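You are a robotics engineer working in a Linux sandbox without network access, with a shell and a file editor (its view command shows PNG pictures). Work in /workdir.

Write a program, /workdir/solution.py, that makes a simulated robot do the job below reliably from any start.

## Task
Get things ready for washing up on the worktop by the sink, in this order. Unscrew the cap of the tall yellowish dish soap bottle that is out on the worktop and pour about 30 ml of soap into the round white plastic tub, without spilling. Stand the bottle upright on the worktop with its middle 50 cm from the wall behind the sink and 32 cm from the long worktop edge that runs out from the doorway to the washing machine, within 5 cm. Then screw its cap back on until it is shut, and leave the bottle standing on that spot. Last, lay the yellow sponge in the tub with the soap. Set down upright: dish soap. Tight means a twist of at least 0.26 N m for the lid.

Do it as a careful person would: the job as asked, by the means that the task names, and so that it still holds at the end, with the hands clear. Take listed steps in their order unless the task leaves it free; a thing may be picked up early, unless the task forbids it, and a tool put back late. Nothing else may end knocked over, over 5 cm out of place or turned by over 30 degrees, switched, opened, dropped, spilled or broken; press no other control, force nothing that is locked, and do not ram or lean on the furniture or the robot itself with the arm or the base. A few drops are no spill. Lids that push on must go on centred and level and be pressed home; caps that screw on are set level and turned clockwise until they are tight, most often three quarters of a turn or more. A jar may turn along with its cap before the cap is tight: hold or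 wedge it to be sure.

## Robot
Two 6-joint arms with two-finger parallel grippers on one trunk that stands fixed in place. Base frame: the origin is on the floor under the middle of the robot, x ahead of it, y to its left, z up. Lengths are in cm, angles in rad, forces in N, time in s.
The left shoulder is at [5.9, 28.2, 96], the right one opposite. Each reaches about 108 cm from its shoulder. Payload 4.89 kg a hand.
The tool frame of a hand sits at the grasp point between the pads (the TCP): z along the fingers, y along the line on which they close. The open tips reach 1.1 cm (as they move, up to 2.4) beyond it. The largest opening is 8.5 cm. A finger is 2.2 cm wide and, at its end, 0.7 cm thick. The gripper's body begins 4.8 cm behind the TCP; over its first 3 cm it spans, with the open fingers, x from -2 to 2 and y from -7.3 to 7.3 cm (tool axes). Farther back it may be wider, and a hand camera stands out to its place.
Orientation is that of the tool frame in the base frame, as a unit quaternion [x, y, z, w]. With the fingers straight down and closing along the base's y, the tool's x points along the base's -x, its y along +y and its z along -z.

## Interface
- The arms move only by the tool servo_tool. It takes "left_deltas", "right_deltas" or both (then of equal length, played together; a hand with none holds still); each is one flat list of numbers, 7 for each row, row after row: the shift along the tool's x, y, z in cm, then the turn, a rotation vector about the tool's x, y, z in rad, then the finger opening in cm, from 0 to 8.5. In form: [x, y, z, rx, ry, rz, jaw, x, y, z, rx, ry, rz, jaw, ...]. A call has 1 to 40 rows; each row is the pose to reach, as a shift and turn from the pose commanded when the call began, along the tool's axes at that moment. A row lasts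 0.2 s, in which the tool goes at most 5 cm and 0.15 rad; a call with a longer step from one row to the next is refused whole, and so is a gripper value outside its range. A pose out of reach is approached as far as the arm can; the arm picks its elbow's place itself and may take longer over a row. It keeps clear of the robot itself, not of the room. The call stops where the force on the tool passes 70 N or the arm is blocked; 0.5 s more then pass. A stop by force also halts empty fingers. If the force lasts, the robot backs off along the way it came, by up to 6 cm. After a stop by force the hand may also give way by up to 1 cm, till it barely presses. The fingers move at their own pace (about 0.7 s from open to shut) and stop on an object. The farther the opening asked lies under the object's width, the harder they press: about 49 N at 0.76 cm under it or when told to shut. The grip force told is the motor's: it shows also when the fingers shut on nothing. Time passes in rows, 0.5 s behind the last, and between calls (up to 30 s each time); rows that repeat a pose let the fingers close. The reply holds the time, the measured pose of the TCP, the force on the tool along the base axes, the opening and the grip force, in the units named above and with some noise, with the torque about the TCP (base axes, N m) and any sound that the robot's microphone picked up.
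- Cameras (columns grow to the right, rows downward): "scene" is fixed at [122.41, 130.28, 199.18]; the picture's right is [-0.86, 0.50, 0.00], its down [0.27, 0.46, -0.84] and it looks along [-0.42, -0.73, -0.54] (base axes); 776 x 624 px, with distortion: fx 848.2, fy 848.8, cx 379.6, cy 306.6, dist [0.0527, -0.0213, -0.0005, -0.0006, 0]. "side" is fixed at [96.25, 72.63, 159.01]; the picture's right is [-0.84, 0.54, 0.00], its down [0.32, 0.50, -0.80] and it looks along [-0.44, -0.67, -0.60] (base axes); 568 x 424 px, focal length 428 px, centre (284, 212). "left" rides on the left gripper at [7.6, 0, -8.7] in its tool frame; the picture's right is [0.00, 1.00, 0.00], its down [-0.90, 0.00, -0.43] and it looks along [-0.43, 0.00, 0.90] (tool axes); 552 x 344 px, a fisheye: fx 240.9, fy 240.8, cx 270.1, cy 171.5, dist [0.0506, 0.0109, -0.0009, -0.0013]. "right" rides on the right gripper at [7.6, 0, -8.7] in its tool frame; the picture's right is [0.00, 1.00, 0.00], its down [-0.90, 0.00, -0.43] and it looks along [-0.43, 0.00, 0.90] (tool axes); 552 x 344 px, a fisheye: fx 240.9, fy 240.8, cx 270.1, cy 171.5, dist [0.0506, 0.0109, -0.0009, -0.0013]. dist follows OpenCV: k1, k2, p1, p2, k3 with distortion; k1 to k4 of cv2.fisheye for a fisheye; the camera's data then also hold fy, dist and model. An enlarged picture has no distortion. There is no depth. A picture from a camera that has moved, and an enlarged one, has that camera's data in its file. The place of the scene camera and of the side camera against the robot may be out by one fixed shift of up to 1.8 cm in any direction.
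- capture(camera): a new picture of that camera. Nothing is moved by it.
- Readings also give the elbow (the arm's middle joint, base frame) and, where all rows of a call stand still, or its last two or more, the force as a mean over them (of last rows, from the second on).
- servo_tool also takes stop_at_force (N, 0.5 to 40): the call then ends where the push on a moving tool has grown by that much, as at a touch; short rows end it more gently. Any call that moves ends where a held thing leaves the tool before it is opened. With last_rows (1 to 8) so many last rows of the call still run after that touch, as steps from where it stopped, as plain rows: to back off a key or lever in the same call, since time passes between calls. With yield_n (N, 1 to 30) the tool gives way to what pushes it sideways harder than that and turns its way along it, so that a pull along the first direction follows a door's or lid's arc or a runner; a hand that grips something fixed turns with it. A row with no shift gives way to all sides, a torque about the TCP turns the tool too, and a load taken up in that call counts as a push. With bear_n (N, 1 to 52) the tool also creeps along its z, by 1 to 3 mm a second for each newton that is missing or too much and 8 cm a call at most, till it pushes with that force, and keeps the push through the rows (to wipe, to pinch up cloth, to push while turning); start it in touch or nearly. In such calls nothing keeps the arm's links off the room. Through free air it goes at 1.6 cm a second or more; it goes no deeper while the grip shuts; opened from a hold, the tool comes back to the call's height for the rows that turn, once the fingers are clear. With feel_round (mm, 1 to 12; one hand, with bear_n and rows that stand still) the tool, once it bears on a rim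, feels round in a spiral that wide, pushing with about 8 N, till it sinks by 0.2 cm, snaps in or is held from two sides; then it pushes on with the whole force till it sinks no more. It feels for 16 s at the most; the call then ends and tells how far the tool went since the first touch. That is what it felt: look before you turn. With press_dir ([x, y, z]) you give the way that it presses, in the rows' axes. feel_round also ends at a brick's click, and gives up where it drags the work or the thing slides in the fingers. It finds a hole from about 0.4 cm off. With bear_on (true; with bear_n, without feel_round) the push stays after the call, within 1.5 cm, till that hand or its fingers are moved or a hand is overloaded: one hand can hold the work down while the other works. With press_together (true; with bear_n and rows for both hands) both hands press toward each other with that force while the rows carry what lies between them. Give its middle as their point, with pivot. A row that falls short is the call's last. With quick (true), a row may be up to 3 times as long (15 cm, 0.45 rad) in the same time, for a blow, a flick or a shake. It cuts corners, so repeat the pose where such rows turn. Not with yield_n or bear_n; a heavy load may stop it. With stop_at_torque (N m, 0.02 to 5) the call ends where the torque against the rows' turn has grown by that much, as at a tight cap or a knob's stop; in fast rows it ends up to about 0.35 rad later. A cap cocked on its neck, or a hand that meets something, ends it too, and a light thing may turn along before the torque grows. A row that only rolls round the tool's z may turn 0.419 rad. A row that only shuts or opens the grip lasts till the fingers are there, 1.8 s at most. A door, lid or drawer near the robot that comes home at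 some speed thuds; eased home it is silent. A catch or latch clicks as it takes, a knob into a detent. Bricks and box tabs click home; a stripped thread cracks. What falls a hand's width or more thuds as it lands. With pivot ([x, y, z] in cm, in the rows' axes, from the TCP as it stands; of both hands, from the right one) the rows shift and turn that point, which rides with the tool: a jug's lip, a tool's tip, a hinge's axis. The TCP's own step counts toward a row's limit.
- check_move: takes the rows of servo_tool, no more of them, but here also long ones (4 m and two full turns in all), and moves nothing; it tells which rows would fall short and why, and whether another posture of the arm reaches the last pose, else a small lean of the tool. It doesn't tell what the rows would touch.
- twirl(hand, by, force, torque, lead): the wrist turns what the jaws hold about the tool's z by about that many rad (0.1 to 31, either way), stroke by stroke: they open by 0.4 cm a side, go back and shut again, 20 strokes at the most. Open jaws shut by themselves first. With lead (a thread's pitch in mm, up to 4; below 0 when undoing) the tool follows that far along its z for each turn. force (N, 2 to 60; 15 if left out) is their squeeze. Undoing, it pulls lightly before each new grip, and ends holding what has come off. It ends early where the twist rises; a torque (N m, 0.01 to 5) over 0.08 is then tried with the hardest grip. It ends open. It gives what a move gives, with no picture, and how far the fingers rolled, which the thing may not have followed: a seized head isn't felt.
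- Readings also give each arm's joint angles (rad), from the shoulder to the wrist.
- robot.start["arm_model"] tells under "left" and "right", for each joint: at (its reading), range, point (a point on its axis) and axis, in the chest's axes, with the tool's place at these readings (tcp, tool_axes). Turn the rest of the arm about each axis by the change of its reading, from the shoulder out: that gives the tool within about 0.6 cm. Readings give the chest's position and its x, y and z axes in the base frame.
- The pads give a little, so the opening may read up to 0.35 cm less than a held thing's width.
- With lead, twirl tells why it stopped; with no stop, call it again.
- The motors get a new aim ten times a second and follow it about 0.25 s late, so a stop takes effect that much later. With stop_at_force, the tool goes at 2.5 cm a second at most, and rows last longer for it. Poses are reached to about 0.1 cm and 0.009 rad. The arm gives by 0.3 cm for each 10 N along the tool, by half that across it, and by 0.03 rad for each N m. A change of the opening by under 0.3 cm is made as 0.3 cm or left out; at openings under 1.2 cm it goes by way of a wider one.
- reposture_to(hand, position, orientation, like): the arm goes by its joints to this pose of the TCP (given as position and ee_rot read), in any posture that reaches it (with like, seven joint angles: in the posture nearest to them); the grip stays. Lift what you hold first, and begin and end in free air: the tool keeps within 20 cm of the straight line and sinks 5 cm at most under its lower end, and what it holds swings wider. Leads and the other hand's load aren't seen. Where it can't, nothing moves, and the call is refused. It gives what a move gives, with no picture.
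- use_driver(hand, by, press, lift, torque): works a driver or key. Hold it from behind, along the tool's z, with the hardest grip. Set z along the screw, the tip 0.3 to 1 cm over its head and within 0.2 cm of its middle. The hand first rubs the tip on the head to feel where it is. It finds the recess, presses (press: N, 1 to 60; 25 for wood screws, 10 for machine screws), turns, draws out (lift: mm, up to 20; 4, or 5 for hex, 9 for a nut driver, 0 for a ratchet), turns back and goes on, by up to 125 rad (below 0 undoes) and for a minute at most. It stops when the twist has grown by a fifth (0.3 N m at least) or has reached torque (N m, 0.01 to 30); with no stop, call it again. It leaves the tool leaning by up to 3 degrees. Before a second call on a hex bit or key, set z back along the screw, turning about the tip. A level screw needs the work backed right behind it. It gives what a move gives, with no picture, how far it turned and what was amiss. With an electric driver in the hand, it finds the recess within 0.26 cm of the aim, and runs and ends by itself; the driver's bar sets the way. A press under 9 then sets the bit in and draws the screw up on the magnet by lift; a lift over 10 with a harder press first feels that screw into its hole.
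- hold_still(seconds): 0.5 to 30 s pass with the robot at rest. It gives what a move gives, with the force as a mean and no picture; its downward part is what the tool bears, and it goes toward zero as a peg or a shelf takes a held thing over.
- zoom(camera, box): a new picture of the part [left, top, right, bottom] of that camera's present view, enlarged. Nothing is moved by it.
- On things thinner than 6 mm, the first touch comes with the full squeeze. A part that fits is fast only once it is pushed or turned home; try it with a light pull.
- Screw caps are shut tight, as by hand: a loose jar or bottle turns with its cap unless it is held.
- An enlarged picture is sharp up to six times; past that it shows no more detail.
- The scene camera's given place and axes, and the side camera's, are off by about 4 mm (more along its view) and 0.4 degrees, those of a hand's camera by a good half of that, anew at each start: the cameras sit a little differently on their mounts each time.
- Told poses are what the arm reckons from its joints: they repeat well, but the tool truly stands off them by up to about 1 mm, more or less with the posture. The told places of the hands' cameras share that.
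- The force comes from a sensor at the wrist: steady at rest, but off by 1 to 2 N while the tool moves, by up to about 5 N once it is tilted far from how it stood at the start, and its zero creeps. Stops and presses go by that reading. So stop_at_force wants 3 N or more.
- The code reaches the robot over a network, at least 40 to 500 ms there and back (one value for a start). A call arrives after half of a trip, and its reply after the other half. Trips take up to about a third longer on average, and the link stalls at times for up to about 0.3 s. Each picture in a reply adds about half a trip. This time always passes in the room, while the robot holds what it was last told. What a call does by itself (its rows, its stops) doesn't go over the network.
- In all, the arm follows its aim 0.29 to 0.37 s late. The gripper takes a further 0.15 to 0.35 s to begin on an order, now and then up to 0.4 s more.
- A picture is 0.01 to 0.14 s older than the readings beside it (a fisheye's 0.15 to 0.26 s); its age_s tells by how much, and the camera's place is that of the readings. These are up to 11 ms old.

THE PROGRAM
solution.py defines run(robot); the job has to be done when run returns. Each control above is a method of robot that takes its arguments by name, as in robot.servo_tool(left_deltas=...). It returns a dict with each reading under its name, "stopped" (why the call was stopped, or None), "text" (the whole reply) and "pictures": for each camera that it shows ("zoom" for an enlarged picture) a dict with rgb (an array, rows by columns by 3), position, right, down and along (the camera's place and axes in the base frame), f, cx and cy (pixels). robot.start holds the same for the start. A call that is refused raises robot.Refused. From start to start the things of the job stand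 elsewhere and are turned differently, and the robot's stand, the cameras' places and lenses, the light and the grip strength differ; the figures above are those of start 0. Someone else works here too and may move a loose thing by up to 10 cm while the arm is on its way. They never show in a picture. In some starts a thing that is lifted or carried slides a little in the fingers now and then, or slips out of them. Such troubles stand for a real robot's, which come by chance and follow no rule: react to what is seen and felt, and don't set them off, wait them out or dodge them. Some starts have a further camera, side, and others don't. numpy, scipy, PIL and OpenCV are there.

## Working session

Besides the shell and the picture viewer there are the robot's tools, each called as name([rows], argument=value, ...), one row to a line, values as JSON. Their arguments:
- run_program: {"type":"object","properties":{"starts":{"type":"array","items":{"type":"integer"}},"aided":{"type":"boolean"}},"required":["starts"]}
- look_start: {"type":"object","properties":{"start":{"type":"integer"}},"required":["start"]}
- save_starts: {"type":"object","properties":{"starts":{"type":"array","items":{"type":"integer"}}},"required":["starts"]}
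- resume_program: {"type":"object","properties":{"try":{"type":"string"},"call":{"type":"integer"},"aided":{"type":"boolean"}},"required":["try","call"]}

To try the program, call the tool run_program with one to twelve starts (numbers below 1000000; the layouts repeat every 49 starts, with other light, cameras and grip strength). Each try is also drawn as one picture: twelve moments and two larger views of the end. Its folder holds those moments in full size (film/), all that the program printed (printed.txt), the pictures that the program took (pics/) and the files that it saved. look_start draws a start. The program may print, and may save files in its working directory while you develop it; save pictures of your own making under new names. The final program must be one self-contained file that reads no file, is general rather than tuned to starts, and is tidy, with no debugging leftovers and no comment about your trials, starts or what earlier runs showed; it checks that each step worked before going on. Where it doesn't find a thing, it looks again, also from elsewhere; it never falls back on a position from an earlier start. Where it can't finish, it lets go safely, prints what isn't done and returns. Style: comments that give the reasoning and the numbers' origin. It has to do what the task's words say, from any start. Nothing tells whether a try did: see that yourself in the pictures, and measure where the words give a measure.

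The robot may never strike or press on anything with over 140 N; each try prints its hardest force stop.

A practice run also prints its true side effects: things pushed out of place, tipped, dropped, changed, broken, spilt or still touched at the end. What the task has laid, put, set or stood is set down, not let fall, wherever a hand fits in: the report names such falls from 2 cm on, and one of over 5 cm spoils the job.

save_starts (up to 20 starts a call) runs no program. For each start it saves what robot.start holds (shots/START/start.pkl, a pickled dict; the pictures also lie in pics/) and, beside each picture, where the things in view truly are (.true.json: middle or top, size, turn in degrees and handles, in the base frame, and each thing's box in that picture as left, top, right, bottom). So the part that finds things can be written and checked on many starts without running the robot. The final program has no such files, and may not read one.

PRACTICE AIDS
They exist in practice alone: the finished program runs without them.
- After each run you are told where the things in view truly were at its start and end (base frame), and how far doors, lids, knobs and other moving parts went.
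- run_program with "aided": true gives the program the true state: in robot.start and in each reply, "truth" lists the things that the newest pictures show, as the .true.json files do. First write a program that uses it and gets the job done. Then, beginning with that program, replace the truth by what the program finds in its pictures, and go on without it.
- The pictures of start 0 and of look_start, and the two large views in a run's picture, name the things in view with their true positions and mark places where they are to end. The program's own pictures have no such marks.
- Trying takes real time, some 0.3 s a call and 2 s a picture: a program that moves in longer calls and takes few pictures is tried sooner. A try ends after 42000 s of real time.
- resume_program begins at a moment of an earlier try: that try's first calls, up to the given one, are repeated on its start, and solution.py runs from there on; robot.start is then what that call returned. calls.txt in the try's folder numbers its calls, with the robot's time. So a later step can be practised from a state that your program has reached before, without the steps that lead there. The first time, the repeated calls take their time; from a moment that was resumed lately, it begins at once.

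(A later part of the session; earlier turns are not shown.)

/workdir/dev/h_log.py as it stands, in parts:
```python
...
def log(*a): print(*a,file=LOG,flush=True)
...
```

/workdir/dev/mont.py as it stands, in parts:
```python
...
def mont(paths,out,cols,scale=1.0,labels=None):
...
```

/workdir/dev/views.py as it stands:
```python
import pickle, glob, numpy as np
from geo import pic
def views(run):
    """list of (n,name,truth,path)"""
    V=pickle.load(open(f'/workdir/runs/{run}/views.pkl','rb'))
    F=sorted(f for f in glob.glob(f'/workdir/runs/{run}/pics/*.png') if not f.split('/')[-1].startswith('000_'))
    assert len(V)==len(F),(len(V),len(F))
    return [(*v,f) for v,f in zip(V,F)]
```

run_program(starts=[1,51,11,15,23,24,26,31], aided=true)

```text
start 1: the program ran to its end; ended at 435 s after 183 calls; force stops 0; side effects: none; picture: runs/019_start1/film.png
truly, at the start (base frame, cm): dish soap middle [72.4, 34.6, 101.0], turned -133.0 degrees; food tub middle [67.9, -11.4, 93.5], turned -88.0 degrees; sink side worktop top [74.0, -4.0, 90.0], turned 180.0 degrees; sponge middle [65.0, -33.5, 93.0]; lid middle [72.4, 34.6, 111.5], turned -133.0 degrees
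truly, at the end (base frame, cm): dish soap middle [79.6, 4.9, 101.0], turned -154.0 degrees; food tub middle [69.5, -10.6, 93.5], turned -89.0 degrees; sink side worktop top [74.0, -4.0, 90.0], turned 180.0 degrees; sponge middle [69.5, -10.7, 93.7]; cleaning cloth middle [63.2, -32.0, 90.7], its own corners [[73.3, -20.7, 90.4], [70.8, -26.4, 90.8], [61.2, -42.4, 90.2], [71.5, -41.4, 90.3]], 61% lying open; lid middle [79.6, 4.9, 111.6], turned -140.0 degrees
truly, parts that move: coffee mill crank turns from 0 (shut) to 360 (open) degrees: -0 at the start, -0 to -0 on the way, -0 at the end; citrus press lever turns from 0 (shut) to 76 (open) degrees: -0 at the start, -0 to -0 on the way, -0 at the end; coffee mill drawer slides from 0 (shut) to 75 (open) mm: -0 at the start, -0 to -0 on the way, -0 at the end; bread grater crank turns from 0 (shut) to 360 (open) degrees: -0 at the start, -0 to -0 on the way, -0 at the end; spray trigger turns from 0 (shut) to 20 (open) degrees: -0 at the start, -0 to -0 on the way, -0 at the end
Done, with 32 ml poured.

start 51: the program ran to its end; ended at 448 s after 187 calls; force stops 0; side effects: none; picture: runs/019_start51/film.png
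truly, at the start (base frame, cm): dish soap middle [60.3, 23.2, 101.0], turned 170.0 degrees; food tub middle [84.7, -12.2, 93.5], turned -88.0 degrees; sink side worktop top [79.0, -4.0, 90.0], turned 180.0 degrees; sponge middle [70.0, -33.5, 93.0]; lid middle [60.3, 23.2, 111.5], turned 170.0 degrees; cleaning cloth middle [68.5, -31.9, 90.7], its own corners [[78.4, -20.7, 90.4], [76.1, -26.3, 90.8], [66.7, -42.4, 90.2], [76.9, -41.4, 90.3]], 60% lying open
truly, at the end (base frame, cm): dish soap middle [84.7, 5.4, 101.0], turned -168.0 degrees; food tub middle [84.2, -11.8, 93.5], turned -88.0 degrees; sink side worktop top [79.0, -4.0, 90.0], turned 180.0 degrees; sponge middle [84.2, -11.7, 93.0]; cleaning cloth middle [68.5, -32.0, 90.7], its own corners [[78.4, -20.6, 90.4], [76.0, -26.3, 90.8], [66.7, -42.4, 90.2], [76.9, -41.4, 90.3]], 60% lying open
truly, parts that move: coffee mill crank turns from 0 (shut) to 360 (open) degrees: -0 at the start, -0 to -0 on the way, -0 at the end; coffee mill drawer slides from 0 (shut) to 75 (open) mm: -0 at the start, -0 to -0 on the way, -0 at the end; spray trigger turns from 0 (shut) to 20 (open) degrees: -0 at the start, -0 to -0 on the way, -0 at the end; citrus press lever turns from 0 (shut) to 76 (open) degrees: -0 at the start, -0 to -0 on the way, -0 at the end
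Done, with 30 ml poured.

start 11: the program ran to its end; ended at 469 s after 197 calls; force stops 0; side effects: none; picture: runs/019_start11/film.png
truly, at the start (base frame, cm): dish soap middle [76.6, 35.1, 101.0], turned 59.0 degrees; food tub middle [94.1, 9.9, 93.5], turned -41.0 degrees; sink side worktop top [74.0, 6.0, 90.0], turned 180.0 degrees; sponge middle [65.0, -23.5, 93.0]; cleaning cloth middle [63.5, -21.9, 90.7], its own corners [[73.4, -10.7, 90.4], [71.1, -16.3, 90.8], [61.7, -32.4, 90.2], [71.9, -31.3, 90.3]], 60% lying open
truly, at the end (base frame, cm): dish soap middle [79.7, 15.3, 101.0], turned 20.0 degrees; food tub middle [94.1, 10.4, 93.5], turned -40.0 degrees; sink side worktop top [74.0, 6.0, 90.0], turned 180.0 degrees; sponge middle [94.0, 10.4, 93.4]; cleaning cloth middle [63.4, -22.0, 90.7], its own corners [[73.4, -10.6, 90.4], [71.0, -16.4, 90.8], [61.6, -32.4, 90.2], [71.8, -31.4, 90.3]], 60% lying open
truly, parts that move: coffee mill crank turns from 0 (shut) to 360 (open) degrees: -0 at the start, -0 to -0 on the way, -0 at the end; citrus press lever turns from 0 (shut) to 76 (open) degrees: -0 at the start, -0 to -0 on the way, -0 at the end; coffee mill drawer slides from 0 (shut) to 75 (open) mm: -0 at the start, -0 to -0 on the way, -0 at the end; spray trigger turns from 0 (shut) to 20 (open) degrees: -0 at the start, -0 to -0 on the way, -0 at the end
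Done, with 28 ml poured.

start 15: the program ran to its end; ended at 393 s after 167 calls; force stops 0; side effects: none; picture: runs/019_start15/film.png
truly, at the start (base frame, cm): dish soap middle [51.1, 41.5, 101.0], turned 54.0 degrees; food tub middle [77.2, -9.4, 93.5], turned 178.0 degrees; sink side worktop top [69.0, 1.0, 90.0], turned 180.0 degrees; sponge middle [60.0, -28.5, 93.0]; lid middle [51.1, 41.5, 111.5], turned 54.0 degrees; cleaning cloth middle [58.5, -26.9, 90.7], its own corners [[68.4, -15.7, 90.4], [66.1, -21.3, 90.8], [56.7, -37.4, 90.2], [66.9, -36.3, 90.3]], 60% lying open
truly, at the end (base frame, cm): dish soap middle [75.0, 10.2, 101.0], turned 18.0 degrees; food tub middle [76.9, -9.3, 93.5], turned 177.0 degrees; sink side worktop top [69.0, 1.0, 90.0], turned 180.0 degrees; sponge middle [76.8, -9.2, 93.6]; cleaning cloth middle [58.3, -26.9, 90.7], its own corners [[68.3, -15.6, 90.4], [65.9, -21.3, 90.8], [56.4, -37.4, 90.2], [66.6, -36.3, 90.3]], 60% lying open; full kitchen roll middle [74.2, -30.5, 100.7], turned 180.0 degrees; lid middle [75.0, 10.2, 111.6], turned 57.0 degrees
truly, parts that move: coffee mill crank turns from 0 (shut) to 360 (open) degrees: -0 at the start, -0 to -0 on the way, -0 at the end; coffee mill drawer slides from 0 (shut) to 75 (open) mm: -0 at the start, -0 to -0 on the way, -0 at the end; bread grater crank turns from 0 (shut) to 360 (open) degrees: -0 at the start, -0 to -0 on the way, -0 at the end; spray trigger turns from 0 (shut) to 20 (open) degrees: -0 at the start, -0 to -0 on the way, -0 at the end; citrus press lever turns from 0 (shut) to 76 (open) degrees: -0 at the start, -0 to -0 on the way, -0 at the end
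Done, with 30 ml poured.

start 23: the program ran to its end; ended at 451 s after 183 calls; force stops 0; side effects: none; picture: runs/019_start23/film.png
truly, at the start (base frame, cm): dish soap middle [63.0, 29.4, 101.0], turned -22.0 degrees; food tub middle [85.2, -22.9, 93.5], turned 1.0 degrees; sink side worktop top [64.0, -9.0, 90.0], turned 180.0 degrees; sponge middle [55.0, -38.5, 93.0]; lid middle [63.0, 29.4, 111.5], turned -22.0 degrees
truly, at the end (base frame, cm): dish soap middle [70.5, 0.0, 101.0], turned 31.0 degrees; food tub middle [84.7, -21.9, 93.5], turned 1.0 degrees; sink side worktop top [64.0, -9.0, 90.0], turned 180.0 degrees; sponge middle [84.7, -21.9, 93.0]; lid middle [70.5, 0.0, 111.6], turned 41.0 degrees
truly, parts that move: coffee mill crank turns from 0 (shut) to 360 (open) degrees: -0 at the start, -0 to -0 on the way, -0 at the end; citrus press lever turns from 0 (shut) to 76 (open) degrees: -0 at the start, -0 to -0 on the way, -0 at the end; coffee mill drawer slides from 0 (shut) to 75 (open) mm: -0 at the start, -0 to -0 on the way, -0 at the end; bread grater crank turns from 0 (shut) to 360 (open) degrees: -0 at the start, -0 to -0 on the way, -0 at the end; spray trigger turns from 0 (shut) to 20 (open) degrees: -0 at the start, -0 to -0 on the way, -0 at the end
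Done, with 30 ml poured.

start 24: the program ran to its end; ended at 425 s after 195 calls; force stops 0; side effects: none; picture: runs/019_start24/film.png
truly, at the start (base frame, cm): dish soap middle [62.6, 36.9, 101.0], turned -88.0 degrees; food tub middle [49.7, -6.6, 93.5], turned 108.0 degrees; sink side worktop top [69.0, -14.0, 90.0], turned 180.0 degrees; sponge middle [59.9, -43.5, 93.0]; lid middle [62.6, 36.9, 111.5], turned -88.0 degrees
truly, at the end (base frame, cm): dish soap middle [74.8, -5.2, 101.0], turned -171.0 degrees; food tub middle [49.9, -5.8, 93.5], turned 112.0 degrees; sink side worktop top [69.0, -14.0, 90.0], turned 180.0 degrees; sponge middle [49.9, -5.8, 92.7]; lid middle [74.8, -5.2, 111.6], turned -139.0 degrees; cleaning cloth middle [58.6, -42.0, 90.7], its own corners [[68.4, -30.6, 90.4], [66.1, -36.3, 90.8], [56.7, -52.4, 90.2], [66.9, -51.4, 90.3]], 60% lying open
truly, parts that move: coffee mill crank turns from 0 (shut) to 360 (open) degrees: -0 at the start, -0 to -0 on the way, -0 at the end; coffee mill drawer slides from 0 (shut) to 75 (open) mm: -0 at the start, -0 to -0 on the way, -0 at the end; citrus press lever turns from 0 (shut) to 76 (open) degrees: -0 at the start, -0 to -0 on the way, -0 at the end; bread grater crank turns from 0 (shut) to 360 (open) degrees: -0 at the start, -0 to -0 on the way, -0 at the end; spray trigger turns from 0 (shut) to 20 (open) degrees: -0 at the start, -0 to -0 on the way, -0 at the end
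Done, with 28 ml poured.

start 26: the program ran to its end; ended at 423 s after 186 calls; force stops 0; side effects: none; picture: runs/019_start26/film.png
truly, at the start (base frame, cm): dish soap middle [58.3, 27.0, 101.0], turned -99.0 degrees; food tub middle [71.6, 5.1, 93.5], turned -2.0 degrees; sink side worktop top [79.0, 1.0, 90.0], turned 180.0 degrees; sponge middle [70.0, -28.5, 93.0]; lid middle [58.3, 27.0, 111.5], turned -99.0 degrees
truly, at the end (base frame, cm): dish soap middle [85.1, 9.7, 101.0], turned -154.0 degrees; food tub middle [71.3, 5.3, 93.5], turned -2.0 degrees; sink side worktop top [79.0, 1.0, 90.0], turned 180.0 degrees; sponge middle [71.3, 5.3, 92.7]; cleaning cloth middle [68.6, -27.0, 90.7], its own corners [[78.5, -15.5, 90.4], [76.1, -21.3, 90.8], [66.7, -37.4, 90.2], [77.0, -36.3, 90.3]], 60% lying open
truly, parts that move: coffee mill drawer slides from 0 (shut) to 75 (open) mm: -0 at the start, -0 to -0 on the way, -0 at the end; coffee mill crank turns from 0 (shut) to 360 (open) degrees: -0 at the start, -0 to -0 on the way, -0 at the end; citrus press lever turns from 0 (shut) to 76 (open) degrees: -0 at the start, -0 to -0 on the way, -0 at the end; spray trigger turns from 0 (shut) to 20 (open) degrees: -0 at the start, -0 to -0 on the way, -0 at the end
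Done, with 31 ml poured.

start 31: the program ran to its end; ended at 406 s after 181 calls; force stops 0; side effects: none; picture: runs/019_start31/film.png
truly, at the start (base frame, cm): dish soap middle [59.8, 47.3, 101.0], turned 129.0 degrees; food tub middle [64.6, -1.7, 93.5], turned 33.0 degrees; sink side worktop top [79.0, 6.0, 90.0], turned 180.0 degrees; sponge middle [70.0, -23.5, 93.0]; lid middle [59.8, 47.3, 111.5], turned 129.0 degrees
truly, at the end (base frame, cm): dish soap middle [84.1, 15.0, 101.0], turned 26.0 degrees; food tub middle [64.6, -1.1, 93.5], turned 33.0 degrees; sink side worktop top [79.0, 6.0, 90.0], turned 180.0 degrees; sponge middle [64.6, -1.1, 92.6]; cleaning cloth middle [68.4, -21.9, 90.7], its own corners [[78.4, -10.6, 90.4], [76.0, -16.2, 90.8], [66.6, -32.4, 90.2], [76.8, -31.3, 90.3]], 60% lying open
truly, parts that move: coffee mill crank turns from 0 (shut) to 360 (open) degrees: -0 at the start, -0 to -0 on the way, -0 at the end; coffee mill drawer slides from 0 (shut) to 75 (open) mm: -0 at the start, -0 to -0 on the way, -0 at the end; bread grater crank turns from 0 (shut) to 360 (open) degrees: -0 at the start, -0 to -0 on the way, -0 at the end; citrus press lever turns from 0 (shut) to 76 (open) degrees: -0 at the start, -0 to -0 on the way, -0 at the end; spray trigger turns from 0 (shut) to 20 (open) degrees: -0 at the start, -0 to -0 on the way, -0 at the end
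Done, with 28 ml poured.
```

View /workdir/runs/019_start1/film.png

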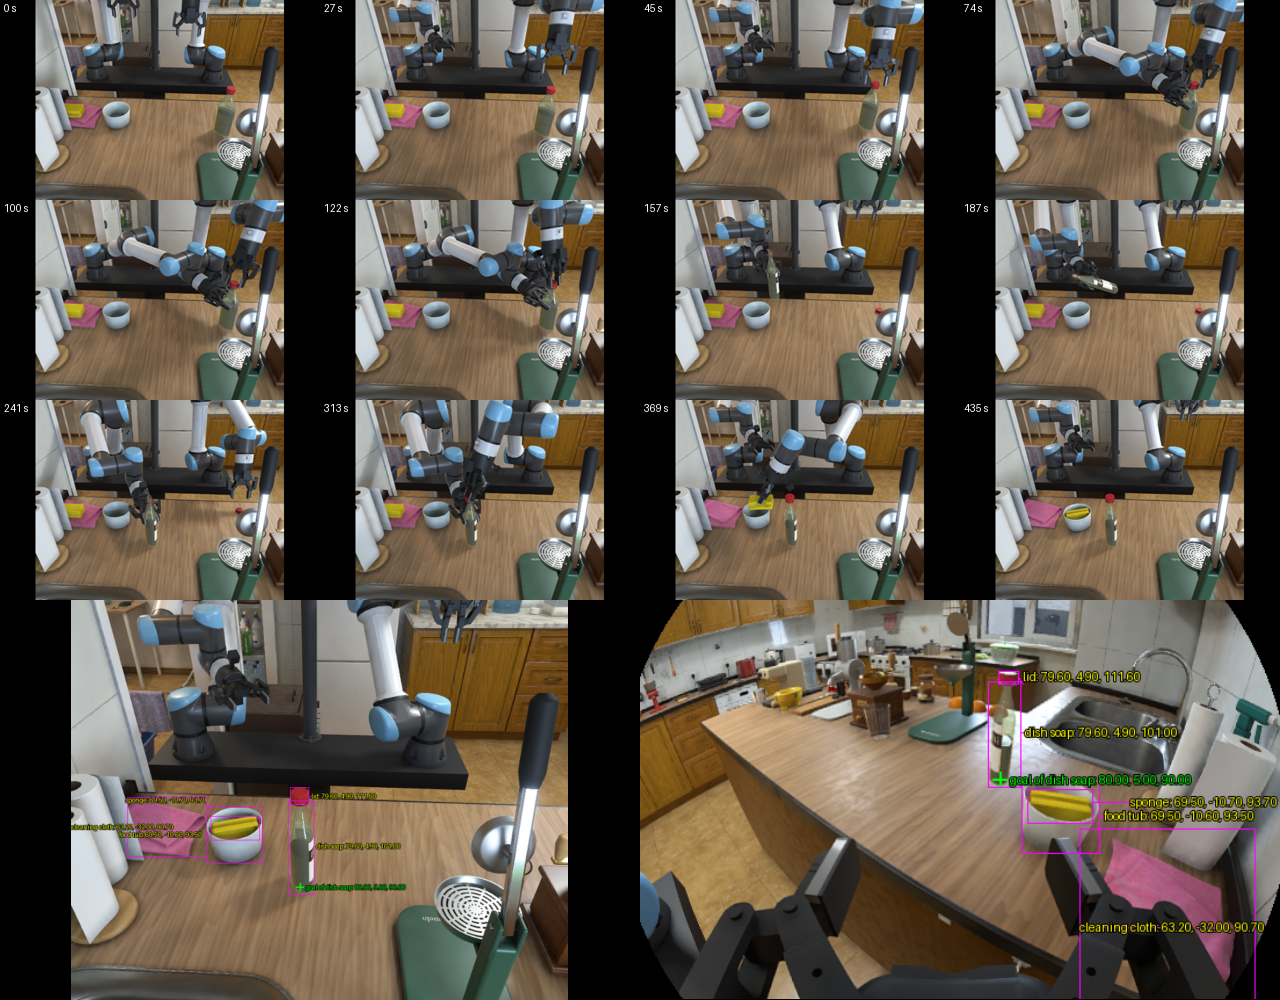

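```bash
cd /workdir; grep -v '^   #[0-9]* [0-9.]* |' runs/019_start1/log.txt | cut -c1-200; ls runs/019_start1 runs/019_start1/film
```

```text
   #6 note bottle err [ 0.11 -0.07 10.5 ] [ 72.51  34.53 111.5 ] 0.73
   #7 note bottle err [ 0.14 -0.18 10.5 ] [ 72.54  34.42 111.5 ] 0.87
   #7 note tub err [ 0.3  -0.45  3.5 ] [ 68.2  -11.85  97.  ] [0. 0. 1.]
   #8 note tub err [ 0.4  -0.45  3.5 ] [ 68.3  -11.85  97.  ] [0. 0. 1.]
   #8 note sponge err [ 0.81 -1.99 -0.56] [ 65.81 -35.49  92.44] 1.65
   #9 note sponge err [ 0.11 -0.2   0.46] [ 65.11 -33.7   93.46] 1.58
#9 20s search -> None
#9 20s survey -> None
   #11 note bottle err [ 0.25 -0.27 10.5 ] [ 72.65  34.33 111.5 ] 0.8
#11 27s hover -> None
   #12 note tub err [ 0.3  -0.95  3.5 ] [ 68.2  -12.35  97.  ] [0. 0. 1.]
#12 27s plan_carry -> (np.float64(-0.05909585863024594), np.float64(-0.137479355593962), array([ 68.7 ,  36.85, 111.5 ]))
   #14 note bottle err [ 0.24 -0.24 10.5 ] [ 72.64  34.36 111.5 ] 0.84
#14 30s hover -> None
   #16 note bottle err [ 0.33 -0.25 10.5 ] [ 72.73  34.35 111.5 ] 0.84
#18 37s take_cap -> True
   ~dish soap now [72.4, 34.5, 102.4] -133.0 1
   ~lid now [72.5, 34.4, 113.0] -133.0 1
   ~dish soap now [68.4, 37.0, 102.5] -137.0 1
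   ~lid now [68.5, 36.9, 113.0] -137.0 1
   ~dish soap now [68.4, 36.9, 101.0] -137.0 1
   ~lid now [68.5, 36.9, 111.6] -137.0 1
#23 47s carry_by_cap -> None
   #25 note bottle err [ 0.19 -0.18 10.5 ] [ 68.59  36.82 111.5 ] 0.7
#25 48s hover -> None
   #26 note tub err [ 0.4  -1.05  3.5 ] [ 68.3  -12.45  97.  ] [0. 0. 1.]
   #29 note bottle err [ 0.19 -0.18 10.5 ] [ 68.59  36.82 111.5 ] 0.7
   #31 note bottle err [ 0.2  -0.19 10.5 ] [ 68.6   36.81 111.5 ] 0.66
#32 62s grip_bottle -> True
#32 62s hold_bottle -> None
   #34 note bottle err [ 0.25 -0.61 10.5 ] [ 68.75  36.29 111.5 ] 0.87
#34 64s hover -> None
   #36 note bottle err [ 0.34 -0.64 10.5 ] [ 68.84  36.26 111.5 ] 0.94
#38 72s take_cap -> True
#41 77s regrip_cap -> [ 68.89  36.32 111.5 ]
#45 89s regrip_cap -> [ 68.92  36.35 111.56]
#49 102s regrip_cap -> [ 68.92  36.35 111.62]
#55 117s regrip_cap -> [ 68.92  36.35 111.68]
   ~lid now [68.5, 35.9, 112.7] 144.0 1
   ~lid now [68.6, 35.9, 115.8] 144.0 1
#58 126s lift_cap -> None
#58 126s loosen -> None
   ~lid now [57.2, 45.8, 93.3] 119.0 2
   ~lid now [57.1, 45.9, 91.2] 119.0 2
   #63 note cap err [ 0.23 -0.24  0.  ] [57.53 45.56 90.8 ] [0. 0. 1.]
#63 139s put_cap_down -> None
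#63 139s unscrew -> None
   ~dish soap now [68.6, 36.7, 102.6] -136.0 3
   ~dish soap now [65.6, 34.1, 105.1] -136.0 3
#66 148s lift_bottle -> None
#66 148s plan_pour -> (array([ 68.3 , -12.45,  97.  ]), np.float64(0.44289158919140564))
   ~dish soap now [59.2, -4.8, 109.4] -151.0 2
      find_round -> [ 58.82  -5.06 118.68] [-2.  -1.5]
#69 157s see_bottle -> None
      find_soap -> 9.879999999999928
#70 157s gauge -> 204.5159999999985
   ~dish soap now [58.7, -3.9, 105.6] -153.0 60
   #73 note tub err [ 0.2  -0.05  3.5 ] [ 68.1  -11.45  97.  ] [0. 0. 1.]
   ~dish soap now [63.3, -1.7, 105.6] -153.0 60
   ~dish soap now [59.2, -4.9, 109.2] -151.0 0
#75 176s dip -> True
      find_round -> [ 59.2   -4.98 118.5 ] [ 0.  -0.2]
#77 178s see_bottle -> None
      find_soap -> 10.819999999999908
#78 178s gauge -> 223.97399999999809
#78 178s plan_pour -> (array([ 68.3 , -12.45,  97.  ]), np.float64(0.44289158919140564))
   ~dish soap now [58.7, -3.9, 105.5] -152.0 60
   #82 note tub err [0.2  0.05 3.5 ] [ 68.1  -11.35  97.  ] [0. 0. 1.]
   ~dish soap now [63.2, -1.7, 105.6] -152.0 60
   ~dish soap now [59.2, -4.9, 109.2] -150.0 0
#84 196s dip -> True
      find_round -> [ 59.2   -4.92 118.52] [-0.1 -0. ]
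#86 198s see_bottle -> None
      find_soap -> 10.959999999999905
#87 198s gauge -> 226.87199999999802
#87 198s plan_pour -> (array([ 68.3 , -12.45,  97.  ]), np.float64(0.44289158919140564))
   ~dish soap now [58.6, -3.9, 105.6] -152.0 60
   #91 note tub err [ 0.2  -0.05  3.5 ] [ 68.1  -11.45  97.  ] [0. 0. 1.]
   ~dish soap now [63.2, -1.7, 105.6] -152.0 60
   ~dish soap now [59.2, -4.9, 109.2] -151.0 0
#93 216s dip -> True
      find_round -> [ 59.2   -4.86 118.5 ] [0.2 0.1]
#95 218s see_bottle -> None
      find_soap -> 11.439999999999895
#96 218s gauge -> 236.8079999999978
#96 218s pour -> None
   ~dish soap now [79.7, 4.8, 103.9] -153.0 1
      find_round -> [ 79.71   4.84 113.24] [-0.3  0.4]
#99 226s see_bottle -> None
   ~dish soap now [79.7, 4.9, 101.0] -154.0 0
#104 237s grip_bottle -> True
#104 237s stand_bottle -> None
#104 237s stand_at_goal -> None
   #106 note cap err [ 0.26 -0.22  0.  ] [57.56 45.58 90.8 ] [0. 0. 1.]
#106 241s hover -> None
   #109 note cap err [ 0.27 -0.22  0.  ] [57.57 45.58 90.8 ] [0. 0. 1.]
#111 250s take_cap -> True
   ~lid now [57.3, 45.6, 93.8] 118.0 0
#112 252s lift_cap -> None
#112 252s pick_cap -> 0.3490658503988659
   ~lid now [74.8, 13.4, 116.2] 94.0 0
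   ~lid now [79.5, 5.0, 115.8] 88.0 0
   ~lid now [79.4, 4.8, 114.2] 122.0 0
      find_round -> [ 79.91   4.69 110.34] [-0.5 -0.2]
      find_round -> [ 79.7    4.63 114.22] [-0.   1.9]
      find_round -> [ 79.91   4.71 110.33] [-0.5 -0.2]
      find_round -> [ 79.91   4.78 114.19] [0.1 1.9]
#118 271s centre_cap -> (array([ 79.91,   4.78, 114.19]), np.float64(3.853242479550886))
   ~lid now [79.6, 4.9, 113.3] 122.0 0
   ~lid now [79.6, 4.9, 111.9] 122.0 0
#120 277s seat_cap -> [ 79.91   4.78 111.89]
#124 292s regrip_cap -> [ 79.9    4.85 111.83]
#128 306s regrip_cap -> [ 79.9    4.88 111.77]
#132 320s regrip_cap -> [ 79.89   4.92 111.71]
#133 327s tighten -> True
#138 339s let_go -> None
   #140 note bottle err [ 0.62 -0.33 10.5 ] [ 80.22   4.57 111.5 ] 0.35
   #141 note bottle err [ 0.48 -0.26 10.5 ] [ 80.08   4.64 111.5 ] 0.49
   #141 note tub err [ 0.3  -0.45  3.5 ] [ 68.2  -11.85  97.  ] [0. 0. 1.]
   #142 note tub err [ 0.4  -0.45  3.5 ] [ 68.3  -11.85  97.  ] [0. 0. 1.]
#142 343s search -> None
#142 343s keep_bottle -> None
#142 343s shut -> None
   #144 note sponge err [ 0.71 -1.95 -0.43] [ 65.71 -35.45  92.57] 1.65
   #145 note sponge err [ 0.08 -0.17  0.5 ] [ 65.08 -33.67  93.5 ] 1.58
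   #145 note tub err [ 0.3  -0.45  3.5 ] [ 68.2  -11.85  97.  ] [0. 0. 1.]
   #146 note tub err [ 0.4  -0.45  3.5 ] [ 68.3  -11.85  97.  ] [0. 0. 1.]
#146 346s search -> None
#147 350s hand_for_sponge -> <<run_path>.Hand object at 0x7fdf66bf16a0>
   #149 note sponge err [-0.42 -0.07  0.24] [ 64.58 -33.57  93.24] 1.58
#149 356s hover -> None
   ~sponge now [64.6, -33.7, 94.8] None None
#153 365s pick_sponge -> (np.float64(4.725478778673744), np.float64(0.5235987755982988))
   ~sponge now [68.1, -8.8, 101.1] None None
   #155 note tub err [-0.6   0.05  3.5 ] [ 67.3  -11.35  97.  ] [0. 0. 1.]
#155 369s hover -> None
      find_held_sponge -> (array([ 67.79,  -9.1 , 101.05]), np.float64(0.04613724822356828))
   ~sponge now [67.6, -11.1, 99.5] None None
   ~sponge now [67.6, -11.1, 93.8] None None
   ~sponge now [67.6, -11.1, 94.4] None None
   ~food tub now [69.7, -11.1, 93.5] -91.0 0
   ~sponge now [70.0, -11.1, 97.0] None None
#160 383s put_sponge -> None
   ~sponge now [69.8, -10.5, 96.4] None None
   ~sponge now [69.4, -10.7, 94.5] None None
   #163 note tub err [-0.3  -0.05  3.5 ] [ 69.2  -10.65  97.  ] [0. 0. 1.]
   #165 note tub err [-0.3  -0.05  3.5 ] [ 69.2  -10.65  97.  ] [0. 0. 1.]
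#165 390s hover -> None
   ~sponge now [69.4, -10.7, 93.5] None None
   #174 note tub err [-0.3  -0.05  3.5 ] [ 69.2  -10.65  97.  ] [0. 0. 1.]
#174 411s hover -> None
#175 411s settle_sponge -> True
#176 420s lay_sponge -> None
   #178 note bottle NOT FOUND
   #178 note tub err [ 0.4  -0.55  3.5 ] [ 69.9  -11.15  97.  ] [0. 0. 1.]
   #179 note tub err [ 0.4  -0.45  3.5 ] [ 69.9  -11.05  97.  ] [0. 0. 1.]
   #181 note bottle err [-0.09 -0.25 10.5 ] [ 79.51   4.65 111.5 ] 2.44
   #182 note bottle err [ 0.01 -0.3  10.5 ] [ 79.61   4.6  111.5 ] 0.49
#182 428s search -> None
#182 428s keep_bottle -> None
#183 435s finish -> None
   lid [79.6, 4.9, 111.6] -140.0 0 bottle [79.6, 4.9, 101.0] -154.0 0
runs/019_start1:
calls.txt
film
film.png
log.txt
pics
printed.txt
solution.py
views.pkl

runs/019_start1/film:
00_0s.png
01_27s.png
02_45s.png
03_74s.png
04_100s.png
05_122s.png
06_157s.png
07_187s.png
08_241s.png
09_313s.png
10_369s.png
11_435s.png
```

```bash
cd /workdir && for s in 1 51 11 15 23 24 26 31; do echo "=== $s"; awk '/pick_sponge ->/{f=1} /lay_sponge ->/{f=0} f' runs/019_start$s/log.txt | grep -v "note\|hover" | cut -c1-170 | sed 's/T\[[^]]*\]//' ; done
```

```text
=== 1
#153 365s pick_sponge -> (np.float64(4.725478778673744), np.float64(0.5235987755982988))
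   ~sponge now [68.1, -8.8, 101.1] None None
   #154 369.2 |l [67.99, -8.12, 104.15] F[-1.0, 0.8, -2.1]  w4.1 g3.3 
      find_held_sponge -> (array([ 67.79,  -9.1 , 101.05]), np.float64(0.04613724822356828))
   ~sponge now [67.6, -11.1, 99.5] None None
   #157 371.9 |l [67.5, -10.33, 102.53] F[-1.5, 1.4, -2.0]  w4.1 g4.1 
   ~sponge now [67.6, -11.1, 93.8] None None
   #158 378.9 |l [67.52, -10.26, 96.42] F[-0.7, 1.5, 0.6]  w4.1 g4.5 
   ~sponge now [67.6, -11.1, 94.4] None None
   #159 380.6 |l [67.52, -10.27, 96.3] F[-1.2, 1.2, -1.9]  w6.35 g0.3 
   ~food tub now [69.7, -11.1, 93.5] -91.0 0
   ~sponge now [70.0, -11.1, 97.0] None None
   #160 383.3 |l [67.48, -10.31, 102.32] F[-1.8, 1.1, -2.3]  w6.31 g0.0 
#160 383s put_sponge -> None
   ~sponge now [69.8, -10.5, 96.4] None None
   #161 385.2 |l [67.47, -10.32, 102.32] F[-1.7, 1.0, -2.4]  w2.05 g0.1 
   ~sponge now [69.4, -10.7, 94.5] None None
   #162 387.7 |l [67.34, -11.33, 105.03] F[-0.3, 0.4, -0.8]  w2.05 g0.1 
   #164 389.8 |l [69.17, -10.61, 105.02] F[-0.7, 0.6, -0.9]  w2.05 g0.1 
   #167 392.6 |l [69.39, -13.3, 101.72] F[-0.2, 1.0, -0.3]  w2.05 g0.0 
   ~sponge now [69.4, -10.7, 93.5] None None
   #168 398.2 |l [69.47, -13.35, 97.53] F[-0.2, -0.2, 5.8]  w2.05 g0.6 |r [38.02, -11.96, 112.05] F[-2.7, -1.3, -2.5] T[0.27, -0.38, -0.12] w8.51 g0
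   #169 400.3 |l [69.41, -13.2, 101.51] F[-0.5, 0.6, -0.9]  w2.05 g0.1 
   #170 401.9 |l [69.01, -8.03, 101.52] F[-0.6, 0.2, -0.5]  w2.05 g0.0 
   #171 407.2 |l [69.0, -7.92, 97.65] F[-0.3, 1.7, 5.3]  w2.05 g1.0 |r [38.02, -11.96, 112.05] F[-2.8, -0.9, -2.6] T[0.26, -0.39, -0.17] w8.51 g0.2 ["
   #172 409.3 |l [68.92, -8.11, 101.5] F[-0.5, 0.7, -0.6]  w2.05 g0.0 
   #173 411.1 |l [69.23, -10.71, 105.01] F[-0.4, 0.9, -0.8]  w2.05 g0.0 
#175 411s settle_sponge -> True
   #176 419.8 |l [29.87, 37.97, 127.75] F[-0.6, 0.3, -0.4]  w2.05 g0.0 
=== 51
#161 382s pick_sponge -> (np.float64(4.725982287322032), np.float64(0.6981317007977318))
   ~sponge now [82.2, -10.3, 100.6] None None
   #162 385.8 |l [80.99, -9.51, 103.34] F[0.3, 1.4, 1.3]  w3.96 g4.8 
      find_held_sponge -> (array([ 82.08, -10.18, 100.56]), np.float64(0.036224383746052344))
   ~sponge now [84.7, -12.1, 99.5] None None
   #165 388.5 |l [83.46, -11.17, 102.27] F[0.2, 1.5, 1.2]  w3.96 g5.0 
   ~sponge now [84.7, -12.1, 94.1] None None
   #166 395.2 |l [83.36, -11.2, 96.3] F[0.8, 1.4, 4.0]  w3.96 g5.4 
   ~sponge now [84.5, -11.9, 94.7] None None
   #167 397.2 |l [83.46, -11.17, 96.2] F[0.8, 1.1, 2.0]  w6.26 g0.1 
   #168 400.0 |l [83.45, -11.18, 102.17] F[0.4, 1.5, 0.9]  w6.26 g0.1 
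#168 400s put_sponge -> None
   #169 401.9 |l [83.45, -11.18, 102.16] F[0.3, 1.5, 0.9]  w2.05 g0.1 
   #170 403.6 |l [81.55, -9.88, 104.07] F[0.2, 0.8, 0.8]  w2.05 g0.1 
   #173 406.4 |l [85.83, -12.73, 101.43] F[0.3, 1.0, 1.3]  w2.05 g0.1 
   ~sponge now [84.4, -11.8, 92.8] None None
   #174 413.2 |l [85.89, -12.67, 95.86] F[1.0, 0.9, 8.6]  w2.05 g0.0 
   #175 415.9 |l [85.88, -12.69, 101.53] F[0.5, 1.0, 0.7]  w2.05 g0.0 
   #176 417.5 |l [82.46, -10.35, 101.47] F[0.5, 0.7, 1.0]  w2.05 g0.1 
   ~sponge now [84.2, -11.7, 92.5] None None
   #177 424.2 |l [82.45, -10.32, 95.93] F[0.4, 0.5, 8.0]  w2.05 g0.3 
   #178 427.0 |l [82.47, -10.33, 101.44] F[0.2, 1.3, 0.9]  w2.05 g0.2 
   #179 428.5 |l [81.68, -9.84, 104.06] F[0.4, 1.0, 0.4]  w2.05 g0.1 
#181 428s settle_sponge -> True
   #182 437.6 |l [30.05, 38.07, 127.87] F[-0.2, -1.0, 0.4]  w2.05 g0.0 
=== 11
#169 394s pick_sponge -> (np.float64(4.725868904327563), np.float64(0.6981317007977318))
   ~sponge now [92.4, 13.5, 100.7] None None
   #170 402.5 |l [92.1, 14.26, 103.24] F[0.8, 0.7, -0.7]  w4.1 g4.4 
      find_held_sponge -> (array([ 92.47,  13.13, 100.41]), np.float64(0.043983187247013826))
   ~sponge now [94.3, 10.0, 99.7] None None
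   #173 405.4 |l [93.87, 10.84, 102.23] F[0.2, -0.1, -0.5]  w4.1 g5.4 
   ~sponge now [94.2, 10.0, 94.2] None None
   #174 412.2 |l [93.81, 10.92, 96.32] F[0.6, -0.6, 3.1]  w4.1 g5.4 
   #175 414.0 |l [93.83, 10.91, 96.21] F[0.4, 0.4, -0.1]  w6.31 g0.0 
   #176 416.8 |l [93.86, 10.91, 102.14] F[-0.1, -0.1, -0.4]  w6.31 g0.0 
#176 417s put_sponge -> None
   #177 419.0 |l [93.85, 10.91, 102.18] F[-0.1, 0.0, -0.5]  w2.05 g0.1 
   #178 420.5 |l [92.27, 13.87, 103.3] F[0.4, -0.4, -1.0]  w2.05 g0.0 
   #181 423.6 |l [94.59, 8.82, 101.18] F[0.6, 0.4, -0.4]  w2.05 g0.0 
   ~sponge now [94.1, 10.2, 93.0] None None
   #182 430.3 |l [94.57, 8.92, 95.63] F[0.8, 0.4, 7.2]  w2.05 g0.3 
   ~sponge now [94.0, 10.4, 93.6] None None
   #183 433.1 |l [94.61, 8.84, 101.27] F[1.2, 1.0, -0.5]  w2.05 g0.1 
   #184 434.5 |l [93.2, 11.92, 101.2] F[0.9, 0.1, -0.4]  w2.05 g0.1 
   ~sponge now [94.0, 10.4, 92.8] None None
   #185 440.8 |l [93.14, 11.96, 96.4] F[0.7, 0.5, 5.0]  w2.05 g0.0 |r [38.0, -11.96, 111.99] F[-2.4, -5.0, -3.6] T[0.43, -0.47, 0.4] w8.51 g0.0 ["sto
   ~sponge now [94.0, 10.4, 93.4] None None
   #186 443.1 |l [93.23, 11.93, 101.04] F[0.3, 0.8, -0.6]  w2.05 g0.0 
   #187 444.7 |l [92.23, 14.04, 103.36] F[1.4, 0.2, -1.0]  w2.05 g0.0 
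#189 445s settle_sponge -> True
   #190 454.9 |l [29.97, 38.02, 127.86] F[0.0, 0.5, 0.7]  w2.05 g0.0 
=== 15
#139 327s pick_sponge -> (np.float64(4.7276905477622435), np.float64(0.17453292519943295))
   ~sponge now [76.4, -9.2, 101.9] None None
   #140 331.5 |l [76.05, -9.19, 104.83] F[-0.3, -0.2, 0.0]  w4.09 g3.9 
      find_held_sponge -> (array([ 76.36,  -9.38, 101.55]), np.float64(-0.021817091283487484))
   ~sponge now [77.1, -9.4, 99.8] None None
   #143 333.8 |l [76.82, -9.39, 102.78] F[0.1, 0.0, 0.4]  w4.09 g4.5 
   ~sponge now [77.0, -9.4, 94.1] None None
   #144 340.7 |l [76.73, -9.4, 96.62] F[0.3, 0.0, 3.1]  w4.13 g5.4 
   ~sponge now [77.0, -9.4, 94.7] None None
   #145 342.4 |l [76.75, -9.41, 96.5] F[0.0, 0.3, 0.1]  w6.33 g0.0 
   #146 345.0 |l [76.79, -9.4, 102.45] F[0.3, 0.3, -0.2]  w6.33 g0.0 
#146 345s put_sponge -> None
   #147 347.4 |l [76.78, -9.4, 102.45] F[0.3, 0.4, -0.1]  w2.03 g0.0 
   #148 350.2 |l [72.57, -6.33, 102.39] F[0.4, -0.1, 0.9]  w2.03 g0.0 
   #151 352.7 |l [77.87, -9.44, 101.02] F[0.9, 0.2, 0.8]  w2.03 g0.1 
   ~sponge now [77.0, -9.3, 93.2] None None
   #152 358.9 |l [77.92, -9.49, 96.0] F[0.3, -0.4, 4.9]  w2.03 g0.1 |r [38.05, -11.88, 112.01] F[-4.3, 2.6, -1.6] T[0.0, -0.31, -0.66] w8.5 g0.1 ["st
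   ~sponge now [76.8, -9.3, 93.8] None None
   #153 361.1 |l [77.98, -9.48, 100.89] F[0.6, 0.2, 0.6]  w2.03 g0.0 
   #154 362.4 |l [75.52, -9.0, 100.82] F[0.6, -0.1, 1.9]  w2.03 g0.1 
   ~sponge now [76.8, -9.2, 93.1] None None
   #155 367.7 |l [75.53, -8.98, 96.55] F[0.7, -0.4, 4.2]  w2.03 g0.1 |r [38.05, -11.88, 112.01] F[-4.3, 2.4, -1.5] T[-0.01, -0.29, -0.63] w8.5 g0.1 ["
   #156 369.9 |l [75.6, -9.07, 100.89] F[0.8, 0.2, 0.9]  w2.03 g0.0 
   #157 371.5 |l [72.38, -6.33, 102.35] F[0.9, 0.1, 1.3]  w2.03 g0.1 
#159 372s settle_sponge -> True
   #160 379.7 |l [30.13, 38.17, 127.92] F[0.4, -0.2, 0.0]  w2.03 g0.1 
=== 23
#157 384s pick_sponge -> (np.float64(4.722280979250276), np.float64(0.6981317007977318))
   ~sponge now [85.0, -19.6, 100.8] None None
   #158 389.3 |r [84.7, -18.19, 103.33] F[2.7, -2.1, 0.9]  w4.12 g5.2 
      find_held_sponge -> (array([ 84.93, -19.39, 100.63]), np.float64(0.033657429464081075))
   ~sponge now [84.9, -22.6, 99.7] None None
   #161 392.2 |r [84.57, -21.14, 102.18] F[3.0, -2.3, 0.7]  w4.12 g5.3 
   ~sponge now [84.9, -22.6, 94.3] None None
   #162 398.8 |r [84.53, -21.1, 96.22] F[2.6, -2.6, 3.2]  w4.12 g5.4 
   ~sponge now [84.8, -22.4, 94.9] None None
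   #163 400.8 |r [84.58, -21.11, 96.24] F[2.9, -3.2, 2.9]  w6.32 g0.0 
   #164 403.6 |r [84.56, -21.14, 102.14] F[3.1, -2.6, 0.5]  w6.32 g0.1 
#164 404s put_sponge -> None
   #165 405.7 |r [84.56, -21.14, 102.13] F[3.2, -2.8, 0.8]  w2.0 g0.1 
   #166 407.2 |r [83.76, -17.9, 103.25] F[2.3, -2.5, 0.6]  w2.0 g0.0 
   #169 410.3 |r [85.0, -23.37, 101.37] F[2.8, -2.4, 1.0]  w1.97 g0.0 
   ~sponge now [84.8, -22.1, 92.7] None None
   #170 417.1 |r [84.97, -23.32, 95.66] F[2.9, -3.1, 8.2]  w2.0 g0.3 
   #171 419.9 |r [84.95, -23.32, 101.34] F[2.6, -2.6, 0.5]  w2.0 g0.0 
   #172 421.4 |r [84.21, -20.06, 101.34] F[2.5, -2.8, 0.9]  w2.0 g0.1 
   ~sponge now [84.7, -21.9, 92.6] None None
   #173 427.7 |l [29.89, 38.0, 128.0] F[-0.7, 0.3, -0.3]  w6.53 g0.0 |r [84.18, -20.04, 96.36] F[3.2, -2.8, 5.2] T[0.36, 0.34, -0.23] w2.0 g0.1 ["stop
   #174 430.1 |r [84.24, -20.06, 101.07] F[2.9, -2.7, 1.1]  w2.0 g0.0 
   #175 431.6 |r [83.6, -17.75, 103.29] F[2.5, -3.1, 1.0]  w1.97 g0.1 
#177 432s settle_sponge -> True
   #178 440.2 |r [30.06, -11.81, 125.06] F[0.2, -0.3, -0.2]  w1.97 g0.0 
=== 24
#167 358s pick_sponge -> (np.float64(4.725860880925646), np.float64(0.6981317007977318))
   ~sponge now [49.8, -2.8, 100.4] None None
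   #168 363.3 |l [49.88, -1.5, 103.17] F[-0.5, 0.4, -0.6]  w4.15 g5.3 
      find_held_sponge -> (array([ 49.93,  -2.8 , 100.36]), np.float64(0.02753453210050404))
   ~sponge now [49.9, -6.4, 99.5] None None
   #171 365.6 |l [49.98, -4.95, 102.25] F[-0.3, 1.1, -0.1]  w4.15 g4.5 
   ~sponge now [50.0, -6.3, 94.1] None None
   #172 372.2 |l [50.05, -4.88, 96.33] F[-0.3, 0.9, 2.9]  w4.15 g5.1 
   ~sponge now [49.9, -6.0, 94.8] None None
   #173 373.8 |l [50.05, -4.87, 96.24] F[-0.5, 1.6, 1.0]  w6.36 g0.2 
   #174 376.3 |l [50.05, -4.96, 102.18] F[0.1, 0.8, -0.5]  w6.36 g0.0 
#174 376s put_sponge -> None
   #175 378.1 |l [50.05, -4.96, 102.18] F[0.0, 1.0, -0.6]  w2.01 g0.1 
   #176 380.8 |l [50.1, -6.22, 105.05] F[-0.3, -0.3, -0.3]  w2.01 g0.0 
   #179 383.1 |l [50.08, -8.1, 101.75] F[-0.2, -0.1, 0.3]  w2.01 g0.0 
   ~sponge now [49.9, -5.8, 92.9] None None
   #180 389.9 |l [50.09, -8.19, 96.4] F[-0.5, -0.4, 5.4]  w2.01 g0.0 |r [38.06, -11.98, 111.99] F[1.6, 0.6, -0.6] T[0.05, -0.03, 0.01] w8.53 g0.1 ["st
   #181 392.2 |l [50.12, -8.05, 101.62] F[-0.3, -0.1, 0.0]  w2.01 g0.1 
   #182 393.6 |l [50.31, -2.84, 101.57] F[-0.5, -0.7, 0.0]  w2.01 g0.1 
   ~sponge now [49.9, -5.7, 92.5] None None
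   #183 400.0 |l [50.32, -2.85, 96.36] F[-0.4, 0.5, 5.7]  w2.01 g0.1 |r [38.06, -11.98, 111.99] F[1.5, 0.5, -0.5] T[0.04, -0.01, 0.02] w8.53 g0.1 ["s
   #184 402.4 |l [50.26, -2.89, 101.59] F[-0.1, -0.2, 0.0]  w2.01 g0.0 
   #185 403.9 |l [50.17, -5.51, 104.99] F[-0.7, 0.3, -0.1]  w2.01 g0.0 
#187 404s settle_sponge -> True
   #188 410.6 |l [29.84, 37.93, 127.94] F[-0.1, -0.7, -0.2]  w2.01 g0.1 
=== 26
#133 316s pick_sponge -> (np.float64(4.721091071035935), np.float64(0.5235987755982988))
   ~sponge now [69.6, 7.2, 101.2] None None
   #134 321.2 |l [68.89, 7.86, 103.94] F[-0.4, -0.1, 0.8]  w4.12 g4.5 
   ~sponge now [56.1, 18.0, 129.4] None None
   #138 326.8 |l [55.42, 18.05, 132.27] F[-0.6, -0.1, 0.0]  w4.12 g4.7 
#140 327s search -> None
   ~sponge now [69.8, 7.4, 101.3] None None
   #141 331.8 |l [69.02, 8.16, 104.02] F[-0.1, 0.9, 0.6]  w4.12 g4.9 
   ~sponge now [56.2, 17.9, 129.5] None None
   #145 337.5 |l [55.59, 17.88, 132.37] F[-0.8, 0.9, -0.3]  w4.12 g4.8 
#147 338s search -> None
   ~sponge now [69.7, 7.3, 101.3] None None
   #148 342.5 |l [68.97, 8.0, 104.03] F[-0.6, 1.3, 1.4]  w4.12 g4.9 
   ~sponge now [56.2, 17.8, 129.5] None None
   #151 347.8 |l [55.53, 17.73, 132.36] F[-0.2, 0.4, -0.6]  w4.12 g4.7 
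#153 348s search -> None
   ~sponge now [69.6, 7.2, 101.4] None None
   #154 352.9 |l [68.82, 7.86, 104.08] F[-0.7, 0.9, 0.8]  w4.12 g5.0 
   ~sponge now [56.1, 18.0, 129.4] None None
   #158 358.6 |l [55.48, 18.01, 132.28] F[-0.7, 1.0, -0.1]  w4.12 g4.4 
#160 359s search -> None
   ~sponge now [69.8, 7.2, 101.3] None None
   #161 363.7 |l [69.05, 7.95, 104.03] F[-0.6, 0.5, 1.5]  w4.12 g5.1 
      find_held_sponge -> (array([ 69.86,   7.41, 101.19]), np.float64(0.04443229655702559))
   ~sponge now [71.5, 5.2, 99.6] None None
   #164 366.0 |l [70.65, 5.97, 102.31] F[-0.8, 1.5, 1.1]  w4.12 g4.8 
   ~sponge now [71.5, 5.2, 94.3] None None
   #165 372.5 |l [70.59, 6.04, 96.45] F[-1.1, 1.0, 4.1]  w4.12 g5.0 
   #166 374.1 |l [70.64, 5.95, 96.33] F[0.0, 1.0, 1.1]  w6.32 g0.1 
   #167 376.8 |l [70.6, 5.94, 102.29] F[0.0, 0.7, 0.8]  w6.32 g0.0 
#167 377s put_sponge -> None
   #168 378.8 |l [70.6, 5.94, 102.29] F[-0.1, 0.9, 0.7]  w1.96 g0.0 
   #169 381.6 |l [71.64, 5.43, 104.98] F[0.1, 0.5, -0.3]  w1.96 g0.2 
   #172 384.1 |l [73.26, 3.69, 101.84] F[0.2, 0.0, 0.2]  w1.96 g0.0 
   ~sponge now [71.4, 5.2, 92.8] None None
   #173 390.9 |l [73.38, 3.73, 96.14] F[0.1, -0.1, 7.4]  w1.96 g0.0 
   #174 393.6 |l [73.33, 3.71, 101.82] F[0.5, 0.0, 0.0]  w1.96 g0.1 
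   #175 395.0 |l [69.54, 7.34, 101.85] F[0.1, -0.1, -0.5]  w1.96 g0.1 
   ~sponge now [71.3, 5.3, 92.5] None None
   #176 401.9 |l [69.56, 7.34, 96.41] F[-1.0, 0.9, 5.1]  w1.96 g0.0 |r [37.92, -12.01, 112.03] F[0.2, -0.6, 2.1] T[-0.23, 0.17, 0.05] w8.48 g0.0 ["stop
   #177 404.4 |l [69.51, 7.36, 101.64] F[-0.6, 0.3, -0.6]  w1.96 g0.1 
   #178 405.9 |l [71.38, 5.53, 104.95] F[0.1, 0.3, -0.7]  w1.96 g0.0 
#180 406s settle_sponge -> True
   #181 413.2 |l [29.94, 37.85, 128.08] F[0.4, -0.2, 0.0]  w1.96 g0.2 
=== 31
#153 344s pick_sponge -> (np.float64(4.725279800351129), np.float64(0.3490658503988659))
   ~sponge now [64.7, 0.3, 102.0] None None
   #154 348.0 |l [64.65, 0.4, 104.51] F[0.2, 0.4, 0.4]  w3.88 g5.8 
      find_held_sponge -> (array([ 64.49,  -0.09, 101.65]), np.float64(0.04029066726578664))
   ~sponge now [64.7, -1.2, 99.8] None None
   #157 349.9 |l [64.64, -1.03, 102.29] F[0.4, 0.3, 0.6]  w3.88 g5.6 
   ~sponge now [64.7, -1.2, 94.3] None None
   #158 356.2 |l [64.72, -0.96, 96.54] F[0.0, 0.7, 3.8]  w3.92 g7.1 
   #159 357.8 |l [64.72, -0.98, 96.45] F[0.2, 0.1, 0.8]  w6.32 g0.1 
   #160 360.3 |l [64.68, -0.96, 102.38] F[0.2, 0.3, 0.4]  w6.32 g0.2 
#160 360s put_sponge -> None
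   #161 362.3 |l [64.68, -0.96, 102.38] F[0.3, 0.2, 0.5]  w2.0 g0.0 
   #162 364.3 |l [64.57, -1.6, 105.09] F[-0.5, -0.3, 0.4]  w2.0 g0.0 
   #165 366.3 |l [64.84, -3.62, 101.74] F[0.3, -0.1, 1.1]  w2.0 g0.0 
   ~sponge now [64.7, -1.0, 93.1] None None
   #166 372.9 |l [64.86, -3.57, 96.07] F[0.0, -0.1, 7.8]  w2.0 g0.4 
   #167 375.4 |l [64.84, -3.58, 101.73] F[0.1, 0.0, 0.6]  w2.0 g0.2 
   #168 376.8 |l [64.09, 1.53, 101.72] F[-0.1, -0.2, 0.9]  w2.0 g0.1 
   ~sponge now [64.6, -1.0, 92.4] None None
   #169 383.3 |l [64.13, 1.63, 96.14] F[-0.5, 1.3, 7.7]  w2.0 g0.1 
   #170 385.9 |l [64.07, 1.61, 101.77] F[0.1, -0.2, 0.8]  w2.0 g0.0 
   #171 387.2 |l [64.45, -1.07, 104.95] F[0.0, -0.1, 0.5]  w2.0 g0.0 
#173 387s settle_sponge -> True
   #174 394.1 |l [30.17, 38.06, 128.01] F[-0.1, 0.0, 0.3]  w2.0 g0.0 
```

```bash
cd /workdir && cat > /tmp/v.py <<'E'
import sys; sys.path.insert(0,'/workdir/dev')
from views import views; from mont import mont
import re
L=[];lab=[]
for s in (1,51,11,15,23,24,26,31):
    run=f'019_start{s}';V=views(run);log=open(f'/workdir/runs/{run}/log.txt').read()
    n=int(re.findall(r'#(\d+) \d+s put_sponge',log)[-1]);m=int(re.findall(r'#(\d+) \d+s settle_sponge',log)[-1])
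    Z=[v for v in V if n<v[0]<=m and v[1]=='zoom']
    for v in (Z[0],Z[-1]): L.append(v[3]);lab.append(f"{s} #{v[0]} z{v[2]['sponge']['centre'][2]}")
mont(L,'/tmp/m.png',4,0.6,lab)
E
python3 /tmp/v.py
```

```text
(no output)
```

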